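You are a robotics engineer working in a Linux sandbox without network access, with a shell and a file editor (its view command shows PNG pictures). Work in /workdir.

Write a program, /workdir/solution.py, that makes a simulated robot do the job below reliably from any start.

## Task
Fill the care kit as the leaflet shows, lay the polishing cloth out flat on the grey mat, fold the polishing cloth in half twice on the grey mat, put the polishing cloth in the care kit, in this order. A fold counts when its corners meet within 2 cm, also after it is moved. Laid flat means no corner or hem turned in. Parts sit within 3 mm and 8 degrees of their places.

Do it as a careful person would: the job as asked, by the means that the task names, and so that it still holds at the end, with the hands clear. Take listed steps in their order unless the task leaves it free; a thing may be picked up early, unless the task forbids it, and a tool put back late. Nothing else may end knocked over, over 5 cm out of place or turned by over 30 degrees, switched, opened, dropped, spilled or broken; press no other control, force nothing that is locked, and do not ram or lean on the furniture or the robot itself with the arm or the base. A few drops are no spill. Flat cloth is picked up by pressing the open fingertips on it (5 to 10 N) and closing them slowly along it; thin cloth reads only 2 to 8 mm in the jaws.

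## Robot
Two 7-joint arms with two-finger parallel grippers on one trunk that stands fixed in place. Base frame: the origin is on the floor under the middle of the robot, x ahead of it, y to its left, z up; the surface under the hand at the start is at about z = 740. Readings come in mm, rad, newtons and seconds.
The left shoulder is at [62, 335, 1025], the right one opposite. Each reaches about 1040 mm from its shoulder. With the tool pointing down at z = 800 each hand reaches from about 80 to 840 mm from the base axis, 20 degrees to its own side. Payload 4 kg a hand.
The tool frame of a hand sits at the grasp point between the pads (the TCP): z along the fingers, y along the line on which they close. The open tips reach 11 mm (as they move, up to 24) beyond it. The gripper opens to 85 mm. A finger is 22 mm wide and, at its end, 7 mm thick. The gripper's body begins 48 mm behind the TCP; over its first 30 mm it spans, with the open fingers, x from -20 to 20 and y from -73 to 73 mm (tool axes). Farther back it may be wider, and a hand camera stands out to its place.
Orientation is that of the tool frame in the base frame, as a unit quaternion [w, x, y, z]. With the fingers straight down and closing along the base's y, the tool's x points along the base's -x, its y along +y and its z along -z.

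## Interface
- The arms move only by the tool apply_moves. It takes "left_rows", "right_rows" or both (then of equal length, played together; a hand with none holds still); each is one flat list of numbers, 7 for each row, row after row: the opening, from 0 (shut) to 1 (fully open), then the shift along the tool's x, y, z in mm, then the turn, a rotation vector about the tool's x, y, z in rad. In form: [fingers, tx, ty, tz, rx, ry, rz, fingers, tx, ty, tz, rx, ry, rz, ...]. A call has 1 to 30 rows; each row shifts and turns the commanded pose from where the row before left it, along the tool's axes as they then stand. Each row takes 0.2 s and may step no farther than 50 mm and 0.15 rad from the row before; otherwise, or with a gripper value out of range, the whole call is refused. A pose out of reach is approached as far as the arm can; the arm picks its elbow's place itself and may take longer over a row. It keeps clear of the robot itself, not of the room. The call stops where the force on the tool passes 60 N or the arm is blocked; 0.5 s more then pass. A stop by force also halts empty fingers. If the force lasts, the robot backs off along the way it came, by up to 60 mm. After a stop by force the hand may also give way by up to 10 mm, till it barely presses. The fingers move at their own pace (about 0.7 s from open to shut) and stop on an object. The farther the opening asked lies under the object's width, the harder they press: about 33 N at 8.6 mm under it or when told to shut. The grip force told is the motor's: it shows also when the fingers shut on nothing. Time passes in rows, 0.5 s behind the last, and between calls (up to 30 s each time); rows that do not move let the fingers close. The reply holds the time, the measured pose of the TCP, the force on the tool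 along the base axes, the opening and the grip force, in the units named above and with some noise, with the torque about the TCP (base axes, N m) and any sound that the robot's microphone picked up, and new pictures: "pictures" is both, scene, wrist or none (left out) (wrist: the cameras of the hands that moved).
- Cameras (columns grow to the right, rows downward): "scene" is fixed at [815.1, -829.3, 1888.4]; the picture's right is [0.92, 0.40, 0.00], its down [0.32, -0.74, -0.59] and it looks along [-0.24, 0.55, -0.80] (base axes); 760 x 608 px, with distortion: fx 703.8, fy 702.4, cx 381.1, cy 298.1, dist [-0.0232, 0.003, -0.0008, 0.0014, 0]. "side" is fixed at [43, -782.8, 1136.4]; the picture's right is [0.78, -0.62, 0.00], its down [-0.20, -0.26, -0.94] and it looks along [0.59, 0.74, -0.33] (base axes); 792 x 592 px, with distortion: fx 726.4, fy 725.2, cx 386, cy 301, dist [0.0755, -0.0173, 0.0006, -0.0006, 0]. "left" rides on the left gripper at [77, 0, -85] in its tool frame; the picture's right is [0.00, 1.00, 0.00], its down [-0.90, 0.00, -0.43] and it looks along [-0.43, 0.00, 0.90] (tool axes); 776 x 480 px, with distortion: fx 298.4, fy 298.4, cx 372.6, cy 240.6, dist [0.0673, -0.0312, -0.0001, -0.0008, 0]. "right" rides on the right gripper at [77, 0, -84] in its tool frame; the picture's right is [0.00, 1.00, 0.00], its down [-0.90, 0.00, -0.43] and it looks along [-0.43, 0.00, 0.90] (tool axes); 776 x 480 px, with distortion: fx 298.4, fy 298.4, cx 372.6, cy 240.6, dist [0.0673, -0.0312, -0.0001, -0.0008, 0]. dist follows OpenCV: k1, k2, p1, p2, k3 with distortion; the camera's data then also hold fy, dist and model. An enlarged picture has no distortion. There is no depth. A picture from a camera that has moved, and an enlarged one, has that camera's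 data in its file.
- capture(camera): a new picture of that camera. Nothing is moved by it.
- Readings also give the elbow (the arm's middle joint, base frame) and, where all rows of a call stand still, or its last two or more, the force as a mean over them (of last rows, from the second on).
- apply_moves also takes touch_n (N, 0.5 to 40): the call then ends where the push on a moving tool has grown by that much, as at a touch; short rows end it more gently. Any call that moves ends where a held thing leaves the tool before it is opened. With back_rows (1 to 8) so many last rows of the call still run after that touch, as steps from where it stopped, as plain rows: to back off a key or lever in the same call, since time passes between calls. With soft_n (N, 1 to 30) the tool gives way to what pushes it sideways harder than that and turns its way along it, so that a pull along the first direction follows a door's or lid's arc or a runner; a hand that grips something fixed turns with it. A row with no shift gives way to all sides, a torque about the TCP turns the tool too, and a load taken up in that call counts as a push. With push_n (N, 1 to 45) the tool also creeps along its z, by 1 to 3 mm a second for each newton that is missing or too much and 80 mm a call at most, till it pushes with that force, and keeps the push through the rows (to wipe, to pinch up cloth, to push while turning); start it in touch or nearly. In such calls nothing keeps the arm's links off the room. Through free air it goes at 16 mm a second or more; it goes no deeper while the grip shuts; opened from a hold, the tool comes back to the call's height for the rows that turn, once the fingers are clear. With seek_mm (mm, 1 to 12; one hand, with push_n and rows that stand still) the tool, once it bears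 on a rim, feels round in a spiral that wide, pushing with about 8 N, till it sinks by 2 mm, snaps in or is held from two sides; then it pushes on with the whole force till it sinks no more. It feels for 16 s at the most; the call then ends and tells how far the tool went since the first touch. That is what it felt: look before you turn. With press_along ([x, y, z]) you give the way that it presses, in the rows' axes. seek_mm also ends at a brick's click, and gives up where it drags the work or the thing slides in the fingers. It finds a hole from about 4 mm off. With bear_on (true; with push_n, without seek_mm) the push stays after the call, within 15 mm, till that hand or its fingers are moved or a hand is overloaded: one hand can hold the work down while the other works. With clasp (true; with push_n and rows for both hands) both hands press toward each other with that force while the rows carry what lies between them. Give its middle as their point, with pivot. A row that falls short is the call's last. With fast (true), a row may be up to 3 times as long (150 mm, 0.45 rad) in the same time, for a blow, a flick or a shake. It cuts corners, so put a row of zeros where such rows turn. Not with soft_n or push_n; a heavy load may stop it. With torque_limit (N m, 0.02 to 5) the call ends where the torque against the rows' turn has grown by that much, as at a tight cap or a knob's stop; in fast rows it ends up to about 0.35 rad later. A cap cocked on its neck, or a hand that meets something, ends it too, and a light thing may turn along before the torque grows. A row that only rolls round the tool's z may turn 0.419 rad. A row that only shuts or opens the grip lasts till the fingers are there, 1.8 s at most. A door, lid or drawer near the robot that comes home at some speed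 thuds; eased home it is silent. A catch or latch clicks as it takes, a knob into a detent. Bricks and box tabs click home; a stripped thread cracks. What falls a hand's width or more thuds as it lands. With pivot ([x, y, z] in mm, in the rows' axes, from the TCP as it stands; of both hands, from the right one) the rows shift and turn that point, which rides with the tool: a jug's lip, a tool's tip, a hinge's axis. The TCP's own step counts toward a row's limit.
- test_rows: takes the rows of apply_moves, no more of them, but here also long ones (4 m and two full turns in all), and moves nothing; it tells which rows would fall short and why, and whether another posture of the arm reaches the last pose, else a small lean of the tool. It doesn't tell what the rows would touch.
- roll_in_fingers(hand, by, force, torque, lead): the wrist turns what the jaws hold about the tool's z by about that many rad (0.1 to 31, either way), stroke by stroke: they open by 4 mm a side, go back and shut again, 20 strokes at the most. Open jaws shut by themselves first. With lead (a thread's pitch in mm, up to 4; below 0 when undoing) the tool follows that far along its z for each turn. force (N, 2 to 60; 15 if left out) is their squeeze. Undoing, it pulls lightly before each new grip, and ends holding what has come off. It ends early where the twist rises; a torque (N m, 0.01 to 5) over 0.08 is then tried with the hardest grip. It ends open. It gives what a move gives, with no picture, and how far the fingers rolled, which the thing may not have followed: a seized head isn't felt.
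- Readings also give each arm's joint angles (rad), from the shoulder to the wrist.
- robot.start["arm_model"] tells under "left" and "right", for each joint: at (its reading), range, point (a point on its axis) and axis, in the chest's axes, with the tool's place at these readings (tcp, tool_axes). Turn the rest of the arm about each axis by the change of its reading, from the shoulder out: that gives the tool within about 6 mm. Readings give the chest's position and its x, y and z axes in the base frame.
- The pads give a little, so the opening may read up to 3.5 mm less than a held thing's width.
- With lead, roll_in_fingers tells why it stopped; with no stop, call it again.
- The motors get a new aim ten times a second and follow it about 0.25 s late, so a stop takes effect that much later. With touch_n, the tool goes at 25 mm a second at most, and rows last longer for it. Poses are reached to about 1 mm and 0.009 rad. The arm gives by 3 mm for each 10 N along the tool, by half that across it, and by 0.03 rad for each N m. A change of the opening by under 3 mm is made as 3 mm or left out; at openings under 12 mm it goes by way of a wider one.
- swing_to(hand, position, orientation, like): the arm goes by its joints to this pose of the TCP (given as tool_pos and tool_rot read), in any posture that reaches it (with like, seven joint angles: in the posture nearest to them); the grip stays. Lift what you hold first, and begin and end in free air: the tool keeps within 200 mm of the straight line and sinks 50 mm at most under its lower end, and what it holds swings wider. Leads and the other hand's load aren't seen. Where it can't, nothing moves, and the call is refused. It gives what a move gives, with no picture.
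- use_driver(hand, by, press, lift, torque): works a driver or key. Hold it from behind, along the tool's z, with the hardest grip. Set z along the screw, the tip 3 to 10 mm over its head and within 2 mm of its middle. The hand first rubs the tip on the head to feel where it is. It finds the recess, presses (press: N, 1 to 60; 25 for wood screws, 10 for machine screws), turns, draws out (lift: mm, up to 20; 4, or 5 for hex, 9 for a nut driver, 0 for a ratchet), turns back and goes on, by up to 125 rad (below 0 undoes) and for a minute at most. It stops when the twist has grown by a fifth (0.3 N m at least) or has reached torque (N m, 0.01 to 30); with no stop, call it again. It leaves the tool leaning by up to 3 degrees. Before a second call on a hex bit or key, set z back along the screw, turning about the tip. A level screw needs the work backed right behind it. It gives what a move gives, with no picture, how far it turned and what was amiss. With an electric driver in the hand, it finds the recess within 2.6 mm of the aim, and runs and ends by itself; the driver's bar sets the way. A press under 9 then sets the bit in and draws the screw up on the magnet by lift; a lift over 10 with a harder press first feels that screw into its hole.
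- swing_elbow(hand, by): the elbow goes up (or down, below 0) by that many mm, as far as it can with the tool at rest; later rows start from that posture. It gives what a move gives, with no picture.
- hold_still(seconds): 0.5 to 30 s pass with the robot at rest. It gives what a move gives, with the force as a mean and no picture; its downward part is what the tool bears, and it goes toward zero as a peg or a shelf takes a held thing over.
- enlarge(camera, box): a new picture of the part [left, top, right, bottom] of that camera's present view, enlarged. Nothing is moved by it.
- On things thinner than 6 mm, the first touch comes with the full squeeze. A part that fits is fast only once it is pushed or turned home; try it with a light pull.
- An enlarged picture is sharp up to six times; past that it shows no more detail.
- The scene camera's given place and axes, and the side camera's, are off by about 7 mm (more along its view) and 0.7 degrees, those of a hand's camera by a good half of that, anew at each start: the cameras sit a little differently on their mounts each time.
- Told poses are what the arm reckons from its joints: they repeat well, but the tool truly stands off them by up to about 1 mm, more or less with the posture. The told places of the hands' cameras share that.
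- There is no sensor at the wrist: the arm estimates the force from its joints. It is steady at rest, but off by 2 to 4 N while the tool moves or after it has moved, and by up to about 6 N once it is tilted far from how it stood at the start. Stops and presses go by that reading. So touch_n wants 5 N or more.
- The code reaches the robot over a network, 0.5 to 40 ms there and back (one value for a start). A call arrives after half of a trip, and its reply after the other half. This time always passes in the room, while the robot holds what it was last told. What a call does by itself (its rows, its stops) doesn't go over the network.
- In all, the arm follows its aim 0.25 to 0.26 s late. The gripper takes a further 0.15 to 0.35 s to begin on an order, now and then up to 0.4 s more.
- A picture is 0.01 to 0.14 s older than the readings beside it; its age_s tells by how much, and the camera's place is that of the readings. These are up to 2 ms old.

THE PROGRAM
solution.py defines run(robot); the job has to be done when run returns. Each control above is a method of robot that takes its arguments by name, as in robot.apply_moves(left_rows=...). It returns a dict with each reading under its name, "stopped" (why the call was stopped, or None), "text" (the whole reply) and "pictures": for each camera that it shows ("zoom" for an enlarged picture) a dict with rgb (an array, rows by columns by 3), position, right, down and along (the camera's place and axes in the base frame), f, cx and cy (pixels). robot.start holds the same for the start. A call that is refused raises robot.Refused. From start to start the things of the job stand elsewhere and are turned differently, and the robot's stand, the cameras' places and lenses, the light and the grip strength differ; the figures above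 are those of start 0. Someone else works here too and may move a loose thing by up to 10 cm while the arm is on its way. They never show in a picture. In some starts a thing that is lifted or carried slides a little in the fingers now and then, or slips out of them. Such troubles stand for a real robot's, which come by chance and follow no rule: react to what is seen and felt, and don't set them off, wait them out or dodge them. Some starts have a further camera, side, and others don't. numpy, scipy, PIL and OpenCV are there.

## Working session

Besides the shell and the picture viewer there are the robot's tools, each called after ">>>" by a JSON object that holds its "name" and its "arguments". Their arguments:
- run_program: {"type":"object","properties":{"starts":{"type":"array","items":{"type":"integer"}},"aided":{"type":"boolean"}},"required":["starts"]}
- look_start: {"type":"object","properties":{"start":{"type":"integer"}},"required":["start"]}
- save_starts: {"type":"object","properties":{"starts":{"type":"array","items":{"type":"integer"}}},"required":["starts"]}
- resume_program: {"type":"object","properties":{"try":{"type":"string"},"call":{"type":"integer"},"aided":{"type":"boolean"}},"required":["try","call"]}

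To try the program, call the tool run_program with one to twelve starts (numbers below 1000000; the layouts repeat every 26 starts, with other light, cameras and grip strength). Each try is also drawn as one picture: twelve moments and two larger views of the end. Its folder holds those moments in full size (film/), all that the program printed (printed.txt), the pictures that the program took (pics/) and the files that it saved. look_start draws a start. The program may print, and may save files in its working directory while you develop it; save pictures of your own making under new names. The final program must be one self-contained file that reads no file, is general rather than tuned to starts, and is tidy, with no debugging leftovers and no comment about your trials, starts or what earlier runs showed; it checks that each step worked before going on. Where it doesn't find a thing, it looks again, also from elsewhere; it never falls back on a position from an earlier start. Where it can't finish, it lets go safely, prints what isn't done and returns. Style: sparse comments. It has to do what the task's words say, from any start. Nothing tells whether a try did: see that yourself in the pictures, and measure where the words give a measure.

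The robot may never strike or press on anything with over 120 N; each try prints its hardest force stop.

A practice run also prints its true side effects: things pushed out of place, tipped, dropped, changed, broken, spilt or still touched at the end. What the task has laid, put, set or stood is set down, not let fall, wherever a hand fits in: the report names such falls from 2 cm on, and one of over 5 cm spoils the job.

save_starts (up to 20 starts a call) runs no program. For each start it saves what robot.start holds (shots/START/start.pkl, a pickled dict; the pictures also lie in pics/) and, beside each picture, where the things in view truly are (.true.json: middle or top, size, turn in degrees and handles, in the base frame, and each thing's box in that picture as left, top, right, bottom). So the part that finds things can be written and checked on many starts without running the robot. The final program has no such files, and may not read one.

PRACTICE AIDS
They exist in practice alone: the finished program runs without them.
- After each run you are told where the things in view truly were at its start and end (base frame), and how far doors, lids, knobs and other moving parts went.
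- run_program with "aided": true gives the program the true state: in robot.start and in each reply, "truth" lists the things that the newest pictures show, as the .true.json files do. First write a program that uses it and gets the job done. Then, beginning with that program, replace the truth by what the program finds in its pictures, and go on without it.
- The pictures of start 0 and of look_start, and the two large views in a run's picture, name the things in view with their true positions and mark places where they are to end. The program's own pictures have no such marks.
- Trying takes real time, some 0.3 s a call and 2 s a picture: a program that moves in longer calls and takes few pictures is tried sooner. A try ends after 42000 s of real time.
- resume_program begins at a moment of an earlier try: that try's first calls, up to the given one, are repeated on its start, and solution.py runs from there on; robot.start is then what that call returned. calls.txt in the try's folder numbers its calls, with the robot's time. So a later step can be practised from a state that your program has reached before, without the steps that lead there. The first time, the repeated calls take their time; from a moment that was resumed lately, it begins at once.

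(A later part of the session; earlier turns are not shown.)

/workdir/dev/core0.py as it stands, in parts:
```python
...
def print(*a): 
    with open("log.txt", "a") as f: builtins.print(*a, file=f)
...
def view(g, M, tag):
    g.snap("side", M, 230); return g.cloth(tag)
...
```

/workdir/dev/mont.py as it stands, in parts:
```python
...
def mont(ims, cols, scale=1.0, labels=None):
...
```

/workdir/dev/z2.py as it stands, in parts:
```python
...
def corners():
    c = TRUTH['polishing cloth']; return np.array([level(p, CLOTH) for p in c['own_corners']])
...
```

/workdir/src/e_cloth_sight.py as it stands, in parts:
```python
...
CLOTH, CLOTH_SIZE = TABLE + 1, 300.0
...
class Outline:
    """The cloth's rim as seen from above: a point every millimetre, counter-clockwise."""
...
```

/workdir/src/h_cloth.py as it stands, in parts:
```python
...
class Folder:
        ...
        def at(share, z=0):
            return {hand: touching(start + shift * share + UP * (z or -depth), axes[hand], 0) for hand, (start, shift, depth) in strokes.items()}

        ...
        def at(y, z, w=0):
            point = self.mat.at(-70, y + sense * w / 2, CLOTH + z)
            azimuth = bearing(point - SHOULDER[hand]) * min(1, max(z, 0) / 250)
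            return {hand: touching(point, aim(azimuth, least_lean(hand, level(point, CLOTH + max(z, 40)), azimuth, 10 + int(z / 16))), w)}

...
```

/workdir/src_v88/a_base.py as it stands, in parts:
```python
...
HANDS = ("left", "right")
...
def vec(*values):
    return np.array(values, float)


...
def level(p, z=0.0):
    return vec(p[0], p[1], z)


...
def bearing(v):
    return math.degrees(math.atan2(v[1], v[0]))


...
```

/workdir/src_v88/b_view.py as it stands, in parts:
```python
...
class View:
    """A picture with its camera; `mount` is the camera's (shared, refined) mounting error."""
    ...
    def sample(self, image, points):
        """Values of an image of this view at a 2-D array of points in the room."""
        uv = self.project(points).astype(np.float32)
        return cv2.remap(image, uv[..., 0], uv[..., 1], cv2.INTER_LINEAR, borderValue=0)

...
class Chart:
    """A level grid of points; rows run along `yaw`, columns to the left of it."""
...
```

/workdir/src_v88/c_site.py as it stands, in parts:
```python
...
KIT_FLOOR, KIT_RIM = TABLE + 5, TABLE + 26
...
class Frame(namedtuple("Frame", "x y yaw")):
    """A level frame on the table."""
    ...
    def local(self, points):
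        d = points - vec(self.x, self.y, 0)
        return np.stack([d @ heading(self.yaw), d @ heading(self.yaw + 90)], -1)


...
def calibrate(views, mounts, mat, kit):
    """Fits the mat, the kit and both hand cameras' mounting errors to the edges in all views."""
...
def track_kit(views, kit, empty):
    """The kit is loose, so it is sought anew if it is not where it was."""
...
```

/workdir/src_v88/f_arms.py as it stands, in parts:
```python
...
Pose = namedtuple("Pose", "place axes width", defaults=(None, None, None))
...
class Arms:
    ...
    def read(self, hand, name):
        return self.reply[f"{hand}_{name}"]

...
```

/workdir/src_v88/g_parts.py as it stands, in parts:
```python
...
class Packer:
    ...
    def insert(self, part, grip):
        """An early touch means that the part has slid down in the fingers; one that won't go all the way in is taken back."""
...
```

```bash
cd /workdir && cat dev/mont.py; for d in runs/089_*; do echo $d; ls $d/pics | grep png | sed 's/.png//; s/_left/L/; s/_right/R/' | tr '\n' ' ' | cut -c1-900; echo; done; head -c 600 runs/089_start617/pics/109_left.json
```

```text
import sys, cv2, numpy as np
def mont(ims, cols, scale=1.0, labels=None):
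    out=[]
    h=max(i.shape[0] for i in ims); w=max(i.shape[1] for i in ims)
    for k,i in enumerate(ims):
        c=np.zeros((h,w,3),np.uint8); c[:i.shape[0],:i.shape[1]]=i if i.ndim==3 else i[...,None]
        c=cv2.resize(c,None,fx=scale,fy=scale,interpolation=cv2.INTER_AREA if scale<1 else cv2.INTER_CUBIC)
        if labels: cv2.putText(c,str(labels[k]),(5,20),0,0.6,(0,0,255),2)
        out.append(c)
    while len(out)%cols: out.append(np.zeros_like(out[0]))
    return np.vstack([np.hstack(out[i:i+cols]) for i in range(0,len(out),cols)])
if __name__=='__main__':
    o=sys.argv[1]; cols=int(sys.argv[2]); sc=float(sys.argv[3]); fs=sys.argv[4:]
    cv2.imwrite(o,mont([cv2.imread(f) for f in fs],cols,sc,[f.replace('pics/','').replace('.png','')[-22:] for f in fs]))
runs/089_start598
000L 000R 000_scene 000_side 005L 005R 006L 006R 008L 008R 009L 014R 015R 020R 027R 028R 029R 031R 036R 042R 043R 046L 047L 056R 057R 062R 068R 069R 070R 072R 074L 075L 084R 085R 089R 095R 096R 097L 097R 100L 100R 113L 113R 115L 115R 118L 118R 125L 125R 129L 132L 132R 137L 137R 140L 140R 141L 141R 151L 151R 152L 152R 161L 161R 170L 170R 180L 180R 191L 191R 201L 201R 210L 210R 223L 223R 241L 241R 243L 243R 256L 256R 266L 266R 276L 276R 279L 279R 290L 290R 292L 292R 295L 295R 297L 297R 299L 299R 301L 301R 303L 303R 306L 306R 308L 308R 310L 310R 313L 313R 322L 322R 330L 330R 340L 340R 342L 342R 360L 360R 372L 372R 382L 382R 396L 396R 405L 405R 413L 413R 429L 429R 431L 431R 443L 443R 446L 446R 454L 454R 462L 462R 471L 471R 487L 487R 496L 496R 

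runs/089_start599
000L 000R 000_scene 000_side 005L 005R 006L 006R 008L 008R 009L 013L 014L 026R 027R 031R 038R 039R 042L 043L 048L 049L 051L 052L 061R 062R 066R 072R 073R 074R 076R 081L 081R 082L 082R 083L 083R 086R 087R 091R 104R 105R 107L 109L 117R 118R 123R 124R 126R 128R 138R 139R 142R 148R 149R 151L 153L 160R 161R 165R 170R 171R 172L 172R 175L 175R 186L 186R 188L 188R 190L 190R 197L 197R 202L 205L 205R 209L 209R 211L 211R 212L 212R 221L 221R 222L 222R 231L 231R 240L 240R 249L 249R 264L 264R 266L 266R 278L 278R 290L 290R 293L 293R 295L 295R 297L 297R 303L 303R 309L 312L 312R 316L 316R 317L 317R 319L 319R 328L 328R 329L 329R 331R 332R 

runs/089_start605
000L 000R 000_scene 000_side 005L 005R 006L 006R 008L 008R 009L 014R 015R 020R 026R 027R 028R 030R 035R 040R 041R 042R 044R 048R 055R 056R 059L 060L 069R 070R 074R 081R 082R 083L 083R 086L 086R 098L 098R 100L 100R 108L 108R 112L 116L 116R 120L 120R 123L 123R 124L 124R 135L 135R 136L 136R 145L 145R 154L 154R 165L 165R 175L 175R 185L 185R 187L 187R 190L 190R 200L 200R 202L 202R 211L 211R 220L 220R 229L 229R 243L 243R 252L 252R 261L 261R 278L 278R 287L 287R 297L 297R 299L 299R 301L 301R 303L 303R 306L 306R 315L 315R 326L 326R 328L 328R 330L 330R 332L 332R 334L 334R 341L 341R 344L 347L 347R 352L 352R 353L 353R 354L 354R 363L 363R 364L 364R 366R 367R 

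runs/089_start612
000L 000R 000_scene 000_side 005L 005R 006L 006R 008L 008R 009L 013L 014L 023R 025R 028L 029L 032R 033R 036L 037L 040R 041R 044L 045L 048R 049R 052L 053L 056R 057R 060L 061L 064R 065R 068L 069L 071R 073R 075L 077L 079R 080R 083L 084L 087R 088R 090L 092L 094R 095R 098L 099L 101R 102R 105L 106L 108R 109R 113R 118R 120R 123L 124L 132R 133R 137R 144R 146R 148L 149L 157R 158R 163R 164R 172R 174R 177R 184R 186R 187R 188R 191R 197R 198R 199L 199R 201L 201R 211L 211R 213L 213R 220L 220R 229L 229R 238L 238R 253L 253R 262L 262R 273L 273R 282L 282R 290L 290R 300L 300R 309L 309R 317L 317R 329L 329R 338L 338R 348L 348R 358L 358R 368L 368R 370L 370R 379L 379R 381L 381R 384L 384R 392L 392R 401L 401R 410L 410R 412L 412R 430L 430R 442L 442R 444L 444R 446L 446R 449L 449R 451L 451R 453L 453R 455L 455R 464L 464R 472L 472R 483L 483R 

runs/089_start617
000L 000R 000_scene 000_side 005L 005R 006L 006R 008L 008R 009L 013L 014L 024R 025R 029R 036R 037R 041L 042L 052R 053R 058R 065R 066R 069R 070R 074R 080R 081R 084L 085L 093R 094R 098R 107R 108R 109L 109R 112L 112R 123L 123R 126L 126R 128L 128R 130L 130R 133L 133R 135L 135R 138L 138R 140L 140R 152L 152R 165L 165R 184L 184R 194L 194R 196L 196R 198L 198R 205L 205R 210L 213L 213R 218L 218R 220L 220R 221L 221R 231L 231R 232L 232R 234R 235R 

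runs/089_start619
000L 000R 000_scene 000_side 005L 005R 006L 006R 007L 007R 009L 013R 014R 019R 026R 027R 030L 031L 041R 043R 048R 054R 055R 057L 059L 070R 071R 075R 081R 082R 085L 086L 094R 096R 100R 105R 106R 107L 107R 110L 110R 121L 121R 124L 124R 131L 131R 135L 138L 141L 145L 145R 150L 150R 152L 152R 153L 153R 163L 163R 165L 165R 174L 174R 183L 183R 192L 192R 202L 202R 213L 213R 222L 222R 231L 231R 249L 249R 263L 263R 271L 271R 280L 280R 292L 292R 294L 294R 306L 306R 308L 308R 316L 316R 319L 319R 327L 327R 342L 342R 351L 351R 360L 360R 369L 369R 377L 377R 390L 390R 401L 401R 414L 414R 424L 424R 434L 434R 443L 443R 451L 451R 461L 461R 463L 463R 481L 481R 489L 489R 497L 497R 506L 506R 508L 508R 

{"position": [584.8, 203.9, 1105.6], "right": [-0.0031, -1.0, -0.0013], "down": [-0.9981, 0.0031, 0.0625], "along": [-0.0625, 0.0015, -0.9981], "f": 298.4, "cx": 372.6, "cy": 240.6, "fy": 298.4, "dist": [0.0673, -0.0312, -0.0001, -0.0008, 0], "model": "radial", "age_s": 0.025}
```

```bash
cd /workdir && f(){ s=$1; shift; for n in "$@"; do echo runs/089_start$s/pics/$n.png; done; }; python dev/mont.py view/m.png 5 0.48 $(f 598 115_right 118_right 125_right 129_left 132_right 137_right 140_right 141_right 151_right 152_right) $(f 599 188_right 190_right 197_right 202_left 205_right 209_right 211_right 212_right 221_right 222_right) $(f 605 098_right 100_right 108_right 112_left 116_right 120_right 123_right 124_right 135_right 136_right) $(f 619 124_right 131_right 135_left 141_left 145_right 150_right 152_right 153_right 163_right 165_right) $(f 612 199_right 201_right 211_right 213_right 220_right)
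```

```text
(no output)
```

View /workdir/view/m.png

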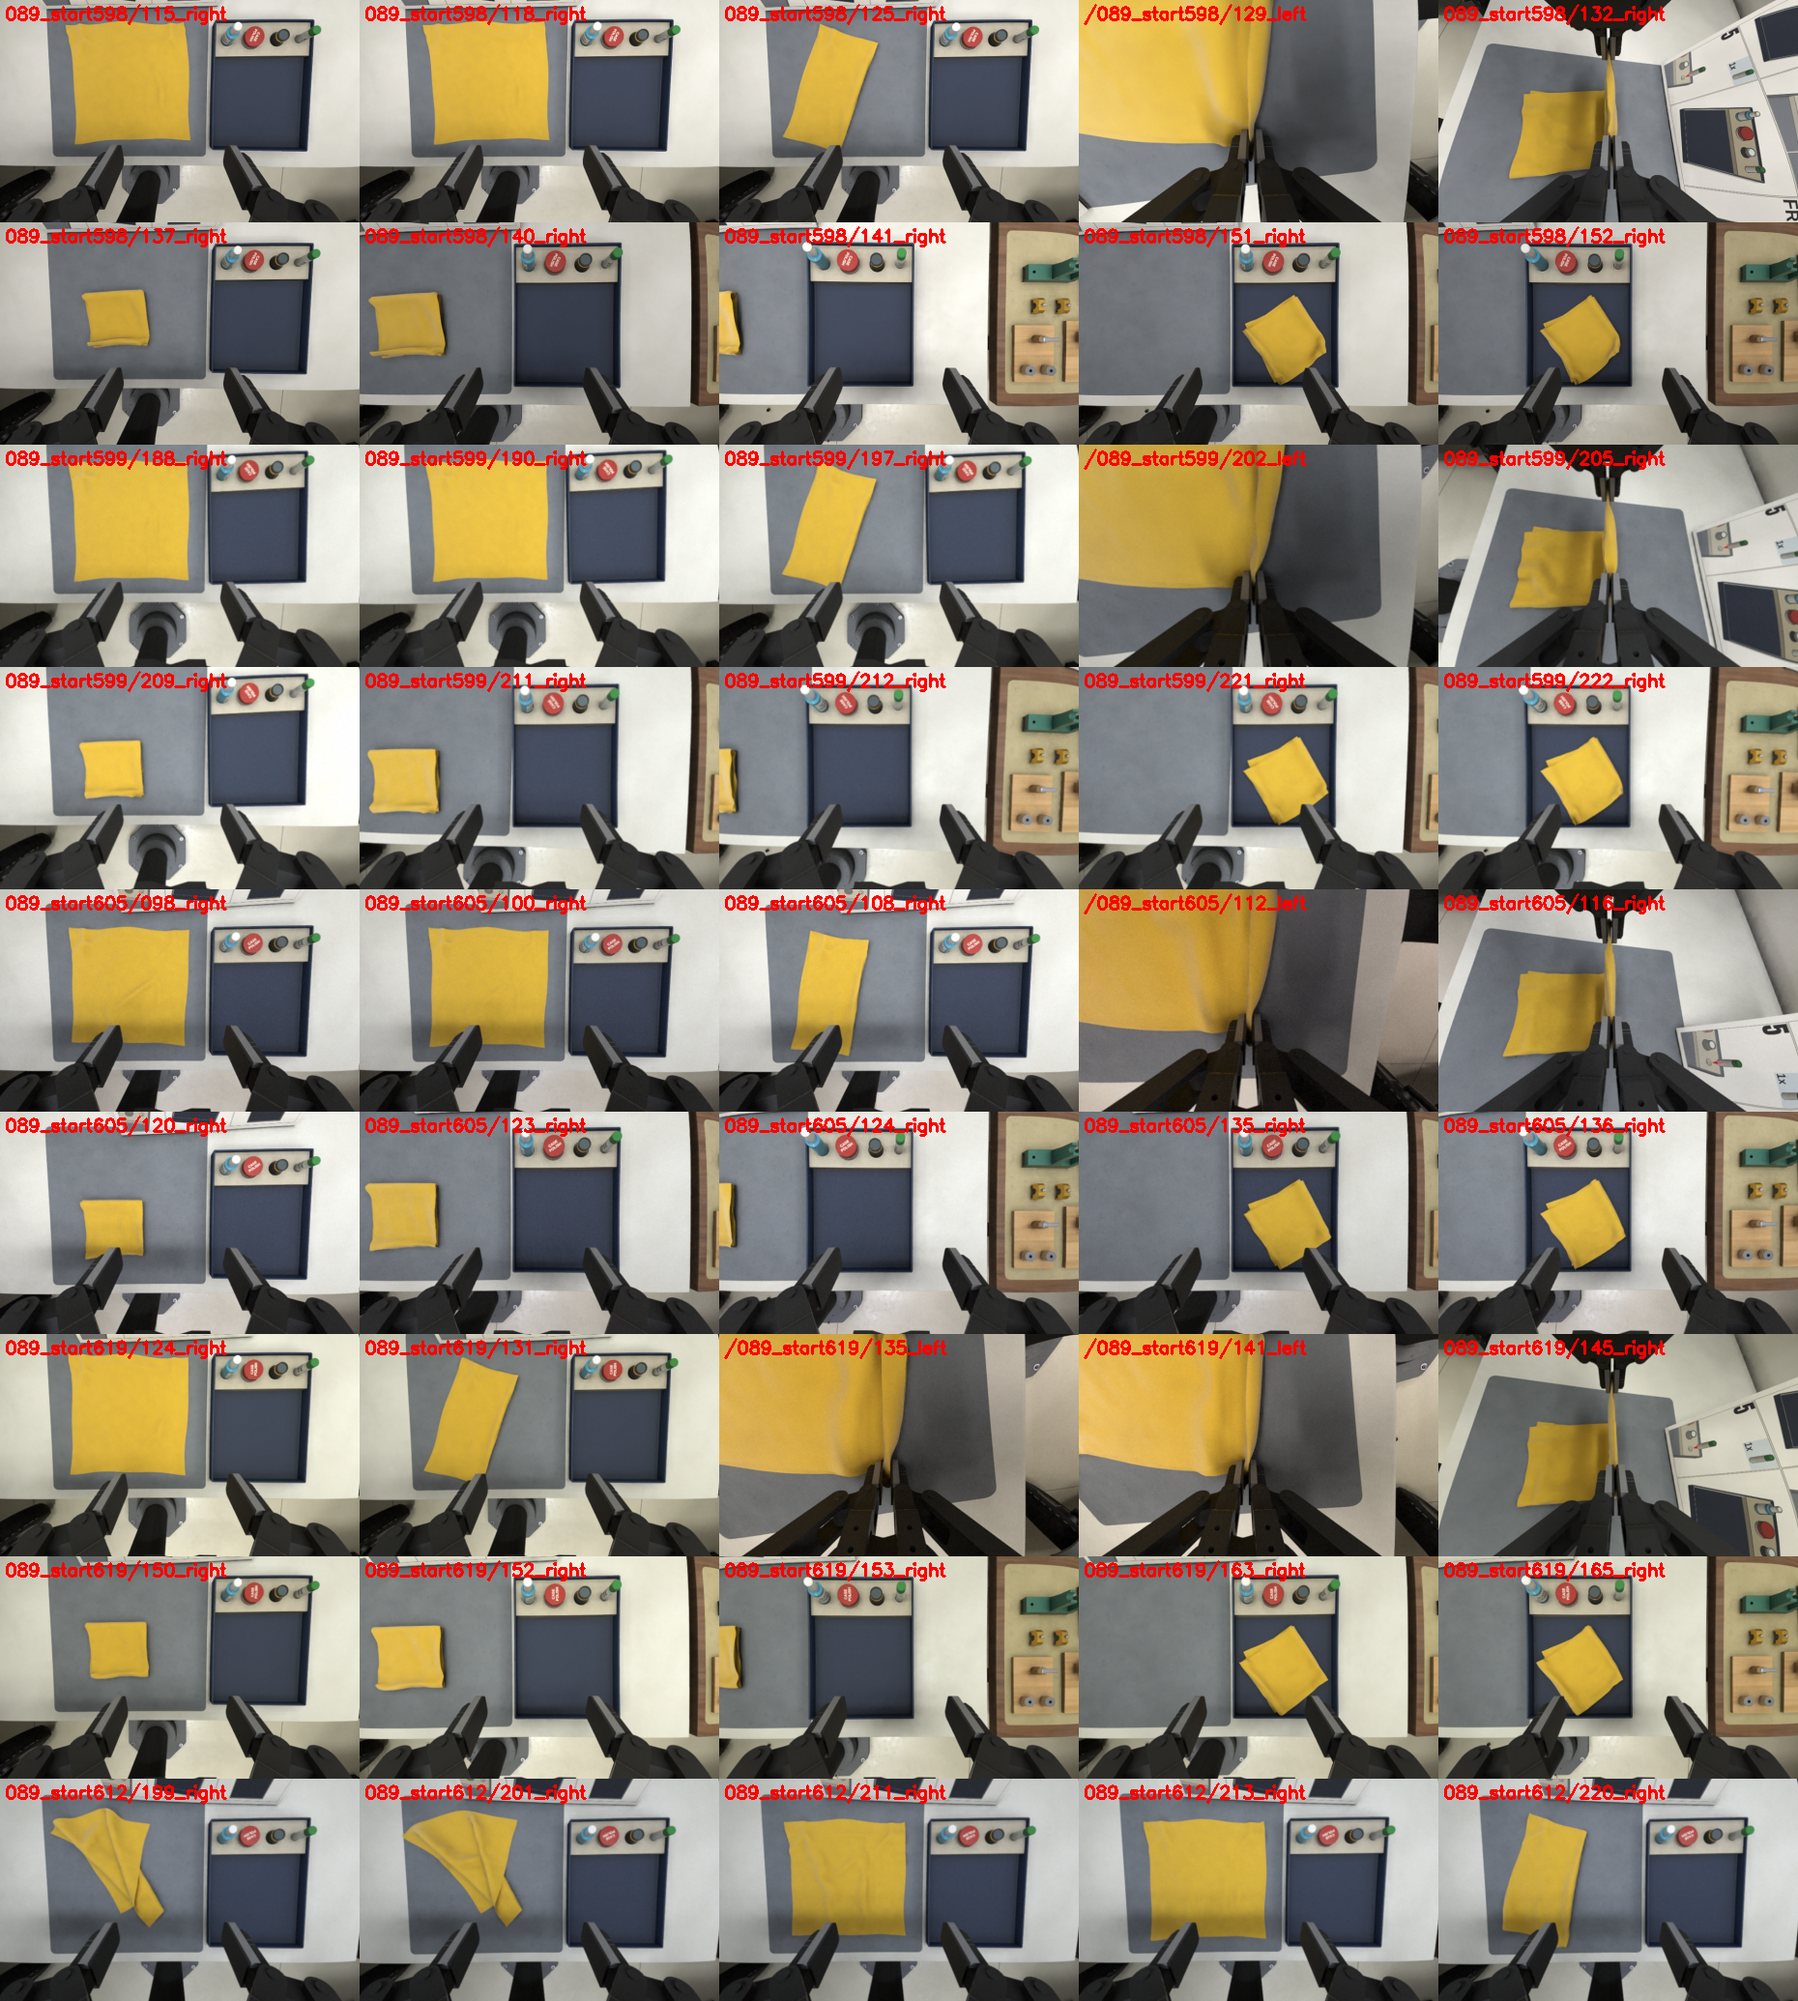

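```bash
cd /workdir && cat src/b_view.py | head -90; sed -n 1,40p src/c_site.py; grep -n "def " src/c_site.py
```

```text
# ---------------------------------------------------------------- pictures

class View:
    """A picture with its camera; `mount` is the camera's (shared, refined) mounting error."""

    def __init__(self, picture, mount, tool=None):
        self.rgb = np.asarray(picture["rgb"], np.float32)
        self.focal = vec(picture["f"], picture.get("fy", picture["f"]))
        self.centre = vec(picture["cx"], picture["cy"])
        self.dist = vec(*picture.get("dist", [0] * 5))
        self.told_place = vec(*picture["position"])
        self.told_axes = np.array([picture[k] for k in ("right", "down", "along")], float).T
        self.mount = mount
        self.clear = np.ones(self.rgb.shape[:2], np.float32)
        if tool is not None:
            self.hide_hand(*tool)

    def pose(self, mount=None):
        mount = self.mount if mount is None else mount
        return (self.told_place + self.told_axes @ mount[:3],
                self.told_axes @ Rotation.from_rotvec(mount[3:] / 300).as_matrix())

    def distort(self, x, y):
        k1, k2, p1, p2, k3 = self.dist
        r2 = np.minimum(x * x + y * y, 2.6)
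        gain = 1 + r2 * (k1 + r2 * (k2 + r2 * k3))
        return (x * gain + 2 * p1 * x * y + p2 * (r2 + 2 * x * x),
                y * gain + p1 * (r2 + 2 * y * y) + 2 * p2 * x * y)

    def project(self, points):
        place, axes = self.pose()
        q = (points - place) @ axes
        depth = np.maximum(q[..., 2], 1.0)
        x, y = np.clip(q[..., 0] / depth, -20, 20), np.clip(q[..., 1] / depth, -20, 20)
        return np.stack(self.distort(x, y), -1) * self.focal + self.centre

    def rays(self, pixels):
        seen = (pixels - self.centre) / self.focal
        ideal = seen.copy()
        for _ in range(12):
            ideal += seen - np.stack(self.distort(ideal[..., 0], ideal[..., 1]), -1)
        return np.concatenate([ideal, np.ones_like(ideal[..., :1])], -1)

    def hit(self, rays, z, mount=None):
        place, axes = self.pose(mount)
        way = rays @ axes.T
        return place + way * ((z - place[2]) / np.minimum(way[..., 2], -1e-3))[..., None]

    def pixel_size(self, points):
        place, axes = self.pose()
        return (points - place) @ axes[:, 2] / self.focal[0]

    def sample(self, image, points):
        """Values of an image of this view at a 2-D array of points in the room."""
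        uv = self.project(points).astype(np.float32)
        return cv2.remap(image, uv[..., 0], uv[..., 1], cv2.INTER_LINEAR, borderValue=0)

    def hide(self, corners):
        outline = cv2.convexHull(np.clip(self.project(corners), -3000, 3000).astype(np.int32))
        cv2.fillConvexPoly(self.clear, outline, 0.0)

    def hide_hand(self, place, axes, width):
        tip, half = tip_length(width), width / 2
        boxes = [(22, -45, 45, -75, -50)]
        for s in (1, -1):
            boxes += [(13, s * (half - 1.5), s * (half + 10), tip - 42, tip + 1.5),
                      (16, s * (half - 1.5), s * (half + 20), tip - 62, tip - 36),
                      (18, s * max(half - 18, 0), s * (half + 30), -75, tip - 54)]
        for x, y0, y1, z0, z1 in boxes:
            self.hide(place + np.array([[a, b, c] for a in (-x, x) for b in (y0, y1) for c in (z0, z1)]) @ axes.T)


class Chart:
    """A level grid of points; rows run along `yaw`, columns to the left of it."""

    def __init__(self, centre, half, cell, yaw=0.0):
        self.cell, self.ahead, self.left = cell, heading(yaw), heading(yaw + 90)
        self.origin = centre - self.ahead * half[0] - self.left * half[1]
        self.points = self.place(*np.mgrid[:int(2 * half[0] / cell) + 1, :int(2 * half[1] / cell) + 1])

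    def place(self, row, col):
        return self.origin + self.cell * (np.multiply.outer(row, self.ahead) + np.multiply.outer(col, self.left))


def peak(image):
    return np.unravel_index(np.argmax(image), image.shape)


# ---------------------------------------------------------------- mat, kit, calibration

MAT_HALF = 200.0
INSERT_TOP, INSERT_HALF = TABLE + 20, (38.0, 108.0)
KIT_FLOOR, KIT_RIM = TABLE + 5, TABLE + 26
SOCKETS = np.array([[0, 81.5, 14.5], [0, 25.7, 22.5], [0, -34.0, 16.5], [0, -83.8, 9.5]])   # x, y, radius


class Frame(namedtuple("Frame", "x y yaw")):
    """A level frame on the table."""

    def at(self, x=0.0, y=0.0, z=TABLE):
        return vec(self.x, self.y, z) + heading(self.yaw) * x + heading(self.yaw + 90) * y

    def local(self, points):
        d = points - vec(self.x, self.y, 0)
        return np.stack([d @ heading(self.yaw), d @ heading(self.yaw + 90)], -1)


def find_mat(views):
    """The grey square: the place where all sides step up to the brighter table."""
    best, n = (0, None), 100
    for yaw in range(-20, 21, 2):
        chart = Chart(vec(640, 0, TABLE), (480, 560), MAT_HALF * 2 / n, yaw)
        score = 0
        for view in views:
            tone = np.log(view.sample(view.rgb.max(2), chart.points) + 10)
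            clear = cv2.erode(view.sample(view.clear, chart.points), np.ones((5, 5))) > 0.99
            for axis in (0, 1):
                step = (np.roll(tone, -2, axis) - np.roll(tone, 2, axis)) * clear
                down, up = (ndimage.uniform_filter1d(1.0 * ((s > 0.18) & (s < 0.8)), n - 6, 1 - axis) for s in (-step, step))
                score += np.roll(down, n // 2, axis) + np.roll(up, -n // 2, axis) * (0.4, 1)[axis]
        score = ndimage.gaussian_filter(score, 2.5)
        score = score[n // 2:-n // 2, n // 2:-n // 2] / len(views)
        if score.max() > best[0]:
            row, col = peak(score)
            best = score.max(), Frame(*chart.place(row + n // 2, col + n // 2)[:2], yaw)
    return best[1] if best[0] > 0.7 else None


12:    def at(self, x=0.0, y=0.0, z=TABLE):
15:    def local(self, points):
20:def find_mat(views):
41:def find_kit(view, near, half, yaws=range(-30, 31, 5), empty=range(4)):
62:def mat_outline():
69:def kit_outline(empty=range(4)):
78:def trace_edges(view, frame, outline, span):
100:def edge_errors(view, frame, edges, mount=None):
106:def calibrate(views, mounts, mat, kit):
115:        def errors(x):
126:def fit_kit(views, guess, empty):
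132:        def errors(x):
141:def track_kit(views, kit, empty):
```

```bash
cd /workdir && python - <<'E'
import sys; sys.path.insert(0,'dev')
import cv2, numpy as np
from mont import mont
L=[(598,'137','140','152'),(599,'209','211','222'),(605,'120','123','136'),(619,'150','152','165'),(617,'218','220','232'),(605,'352','353','364')]
ims=[];lab=[]
for s,a,b,c in L:
    for n,side in ((a,'left'),(b,'right'),(c,'right')):
        im=cv2.imread(f'runs/089_start{s}/pics/{n}_{side}.png'); f=im.astype(int)
        m=((np.minimum(f[...,2],f[...,1])-f[...,0])>70).astype(np.uint8)
        k,l,st,ce=cv2.connectedComponentsWithStats(m); i=1+np.argmax(st[1:,4]); x,y=ce[i]
        x=int(np.clip(x,115,776-115)); y=int(np.clip(y,115,480-115))
        ims.append(im[y-115:y+115,x-115:x+115]); lab.append(f'{s} {n}{side[0]}')
cv2.imwrite('view/m.png',mont(ims,6,1.35,lab))
E
```

```text
(no output)
```

View /workdir/view/m.png

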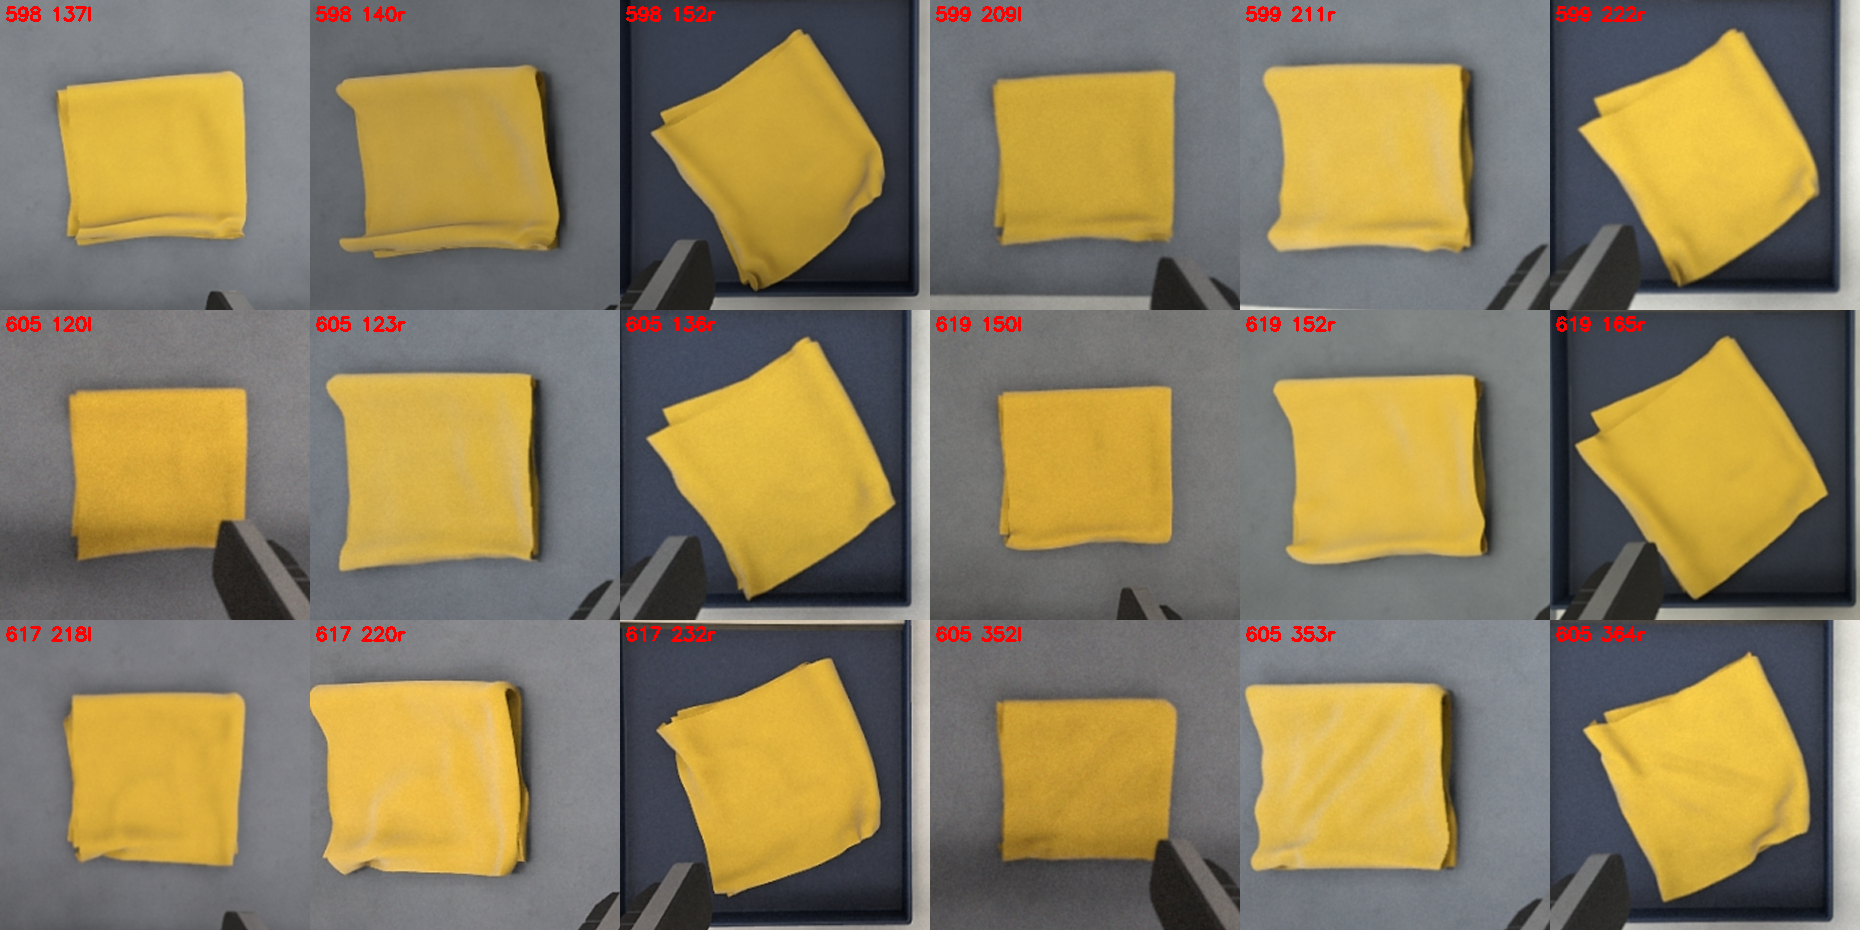

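```bash
cd /workdir && cat > dev/rep.py <<'E'
# replays the outline checks on a try's saved pictures
import sys, os, json, cv2, numpy as np
sys.path.insert(0,'/workdir/dev')
from mont import mont
exec(''.join(open('/workdir/src/'+f).read() for f in sorted(os.listdir('/workdir/src')) if f[0]<'i'))
def load(run,name,mount):
    p=json.load(open(f'/workdir/runs/{run}/pics/{name}.json')); p['rgb']=cv2.imread(f'/workdir/runs/{run}/pics/{name}.png')[...,::-1]
    C=np.array([p[k] for k in ('right','down','along')]).T
    T=C@np.array([[0,1,0],[-0.902,0,-0.4316],[-0.4316,0,0.902]])
    return View(p,mount,Pose(np.array(p['position'])-T@vec(77,0,-84.5),T,85))
def calib(run,mx,my):
    mounts={h:np.zeros(6) for h in HANDS}
    names=sorted(f[:-4] for f in os.listdir(f'/workdir/runs/{run}/pics') if f.endswith('png') and 4<int(f[:3])<9)[:6]
    views=[(n[4:],load(run,n,mounts[n[4:]])) for n in names]
    mat,kit,e=calibrate(views,mounts,Frame(mx,my,0),Frame(mx+92,my-322,0)); return mounts,mat,kit
def top(view,centre,yaw,half=22,cell=0.2):
    ch=Chart(centre,(half,half),cell,yaw); im=view.sample(view.rgb,ch.points)[::-1,::-1,::-1].clip(0,255).astype(np.uint8).copy()
    n=int(10/cell)
    for k in range(int(half/cell)%n,im.shape[0],n): im[k,::3]=0; im[::3,k]=0
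    return im
E
cat > /tmp/a.py <<'E'
exec(open('/workdir/dev/rep.py').read())
L=[(598,615,-60,'125','137','140','151','152'),(599,715,-10,'197','209','211','221','222'),(605,565,-60,'108','120','123','135','136'),(619,615,-10,'131','150','152','163','165'),(617,665,90,'205','218','220','231','232')]
ims=[];lab=[]
for s,mx,my,st,a,b,c,d in L:
    run=f'089_start{s}'; M,mat,kit=calib(run,mx,my)
    o=Outline([load(run,f'{st}_{h}',M[h]) for h in HANDS],mat.at(z=CLOTH+1),-20); print(s,'strip',round(o.area,3),o.lengths.round())
    V=[load(run,f'{a}_{h}',M[h]) for h in HANDS]; o=Outline(V,mat.at(z=CLOTH+1),0); print('  square',round(o.area,3),o.lengths.round())
    yaw=bearing(o.corners[0]-o.corners[3])-90
    for v,l in zip(V,'LR'): ims.append(top(v,level(o.corners[1],745)+vec(5,-3,0),yaw,30,0.25)); lab.append(f'{s} mat {l}')
    V=[load(run,f'{n}_right',M['right']) for n in (c,d)]; kit=track_kit(V,kit,[]) or kit
    o=Outline(V,kit.at(-150,0,KIT_FLOOR+2),kit.yaw+20); x,y=kit.local(o.points).T; print('  kit',round(o.area,3),o.lengths.round(),x.min().round(),x.max().round(),y.min().round(),y.max().round(),round(o.azimuth),kit.local(o.corners).round().tolist())
    yaw=bearing(o.corners[3]-o.corners[2])-90
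    for v,l in zip(V,'12'): ims.append(top(v,level(o.corners[0],749),yaw,30,0.25)); lab.append(f'{s} kit {l}')
cv2.imwrite('/workdir/view/m.png',mont(ims,8,1,lab))
run='089_start612'; M,mat,kit=calib(run,565,90)
o=Outline([load(run,f'220_{h}',M[h]) for h in HANDS],mat.at(z=CLOTH+1),-11); print('612 strip',round(o.area,3),o.lengths.round())
o=Outline([load(run,f'213_{h}',M[h]) for h in HANDS],mat.at(z=CLOTH+1),0); print('612 flat',round(o.area,3),o.lengths.round())
E
OMP_NUM_THREADS=1 python /tmp/a.py; f(){ s=$1; shift; for n in "$@"; do echo runs/089_start$s/pics/$n.png; done; }; python dev/mont.py view/m2.png 4 0.6 $(f 612 213_left 220_left 220_right 229_right) $(f 617 112_right 123_right 126_right 128_right 130_right 133_right 135_right 138_right 140_right 152_right 198_right 205_right)
```

```text
598 strip 0.492 [301. 149. 302. 146.]
  square 0.235 [126. 151. 140. 150.]
  kit 0.24 [147. 124. 141. 141.] -267.0 -63.0 -90.0 91.0 31 [[-144.0, 91.0], [-266.0, 9.0], [-189.0, -88.0], [-63.0, -24.0]]
599 strip 0.483 [296. 150. 302. 143.]
  square 0.236 [140. 146. 143. 144.]
  kit 0.246 [147. 127. 144. 145.] -264.0 -63.0 -97.0 88.0 33 [[-141.0, 88.0], [-264.0, 9.0], [-193.0, -96.0], [-63.0, -33.0]]
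605 strip 0.486 [302. 148. 301. 144.]
  square 0.238 [147. 142. 142. 147.]
  kit 0.249 [147. 133. 145. 146.] -263.0 -61.0 -102.0 88.0 29 [[-139.0, 88.0], [-263.0, 10.0], [-190.0, -102.0], [-61.0, -36.0]]
619 strip 0.487 [300. 149. 301. 143.]
  square 0.233 [135. 145. 139. 147.]
  kit 0.251 [152. 132. 145. 146.] -264.0 -58.0 -93.0 102.0 35 [[-143.0, 102.0], [-264.0, 10.0], [-182.0, -93.0], [-58.0, -17.0]]
617 strip 0.484 [302. 139. 303. 143.]
  square 0.238 [143. 131. 147. 137.]
  kit 0.236 [144. 129. 137. 143.] -248.0 -62.0 -93.0 79.0 20 [[-114.0, 79.0], [-248.0, 26.0], [-194.0, -91.0], [-62.0, -54.0]]
612 strip 0.546 [297. 162. 301. 143.]
612 flat 0.955 [296. 296. 297. 293.]
```

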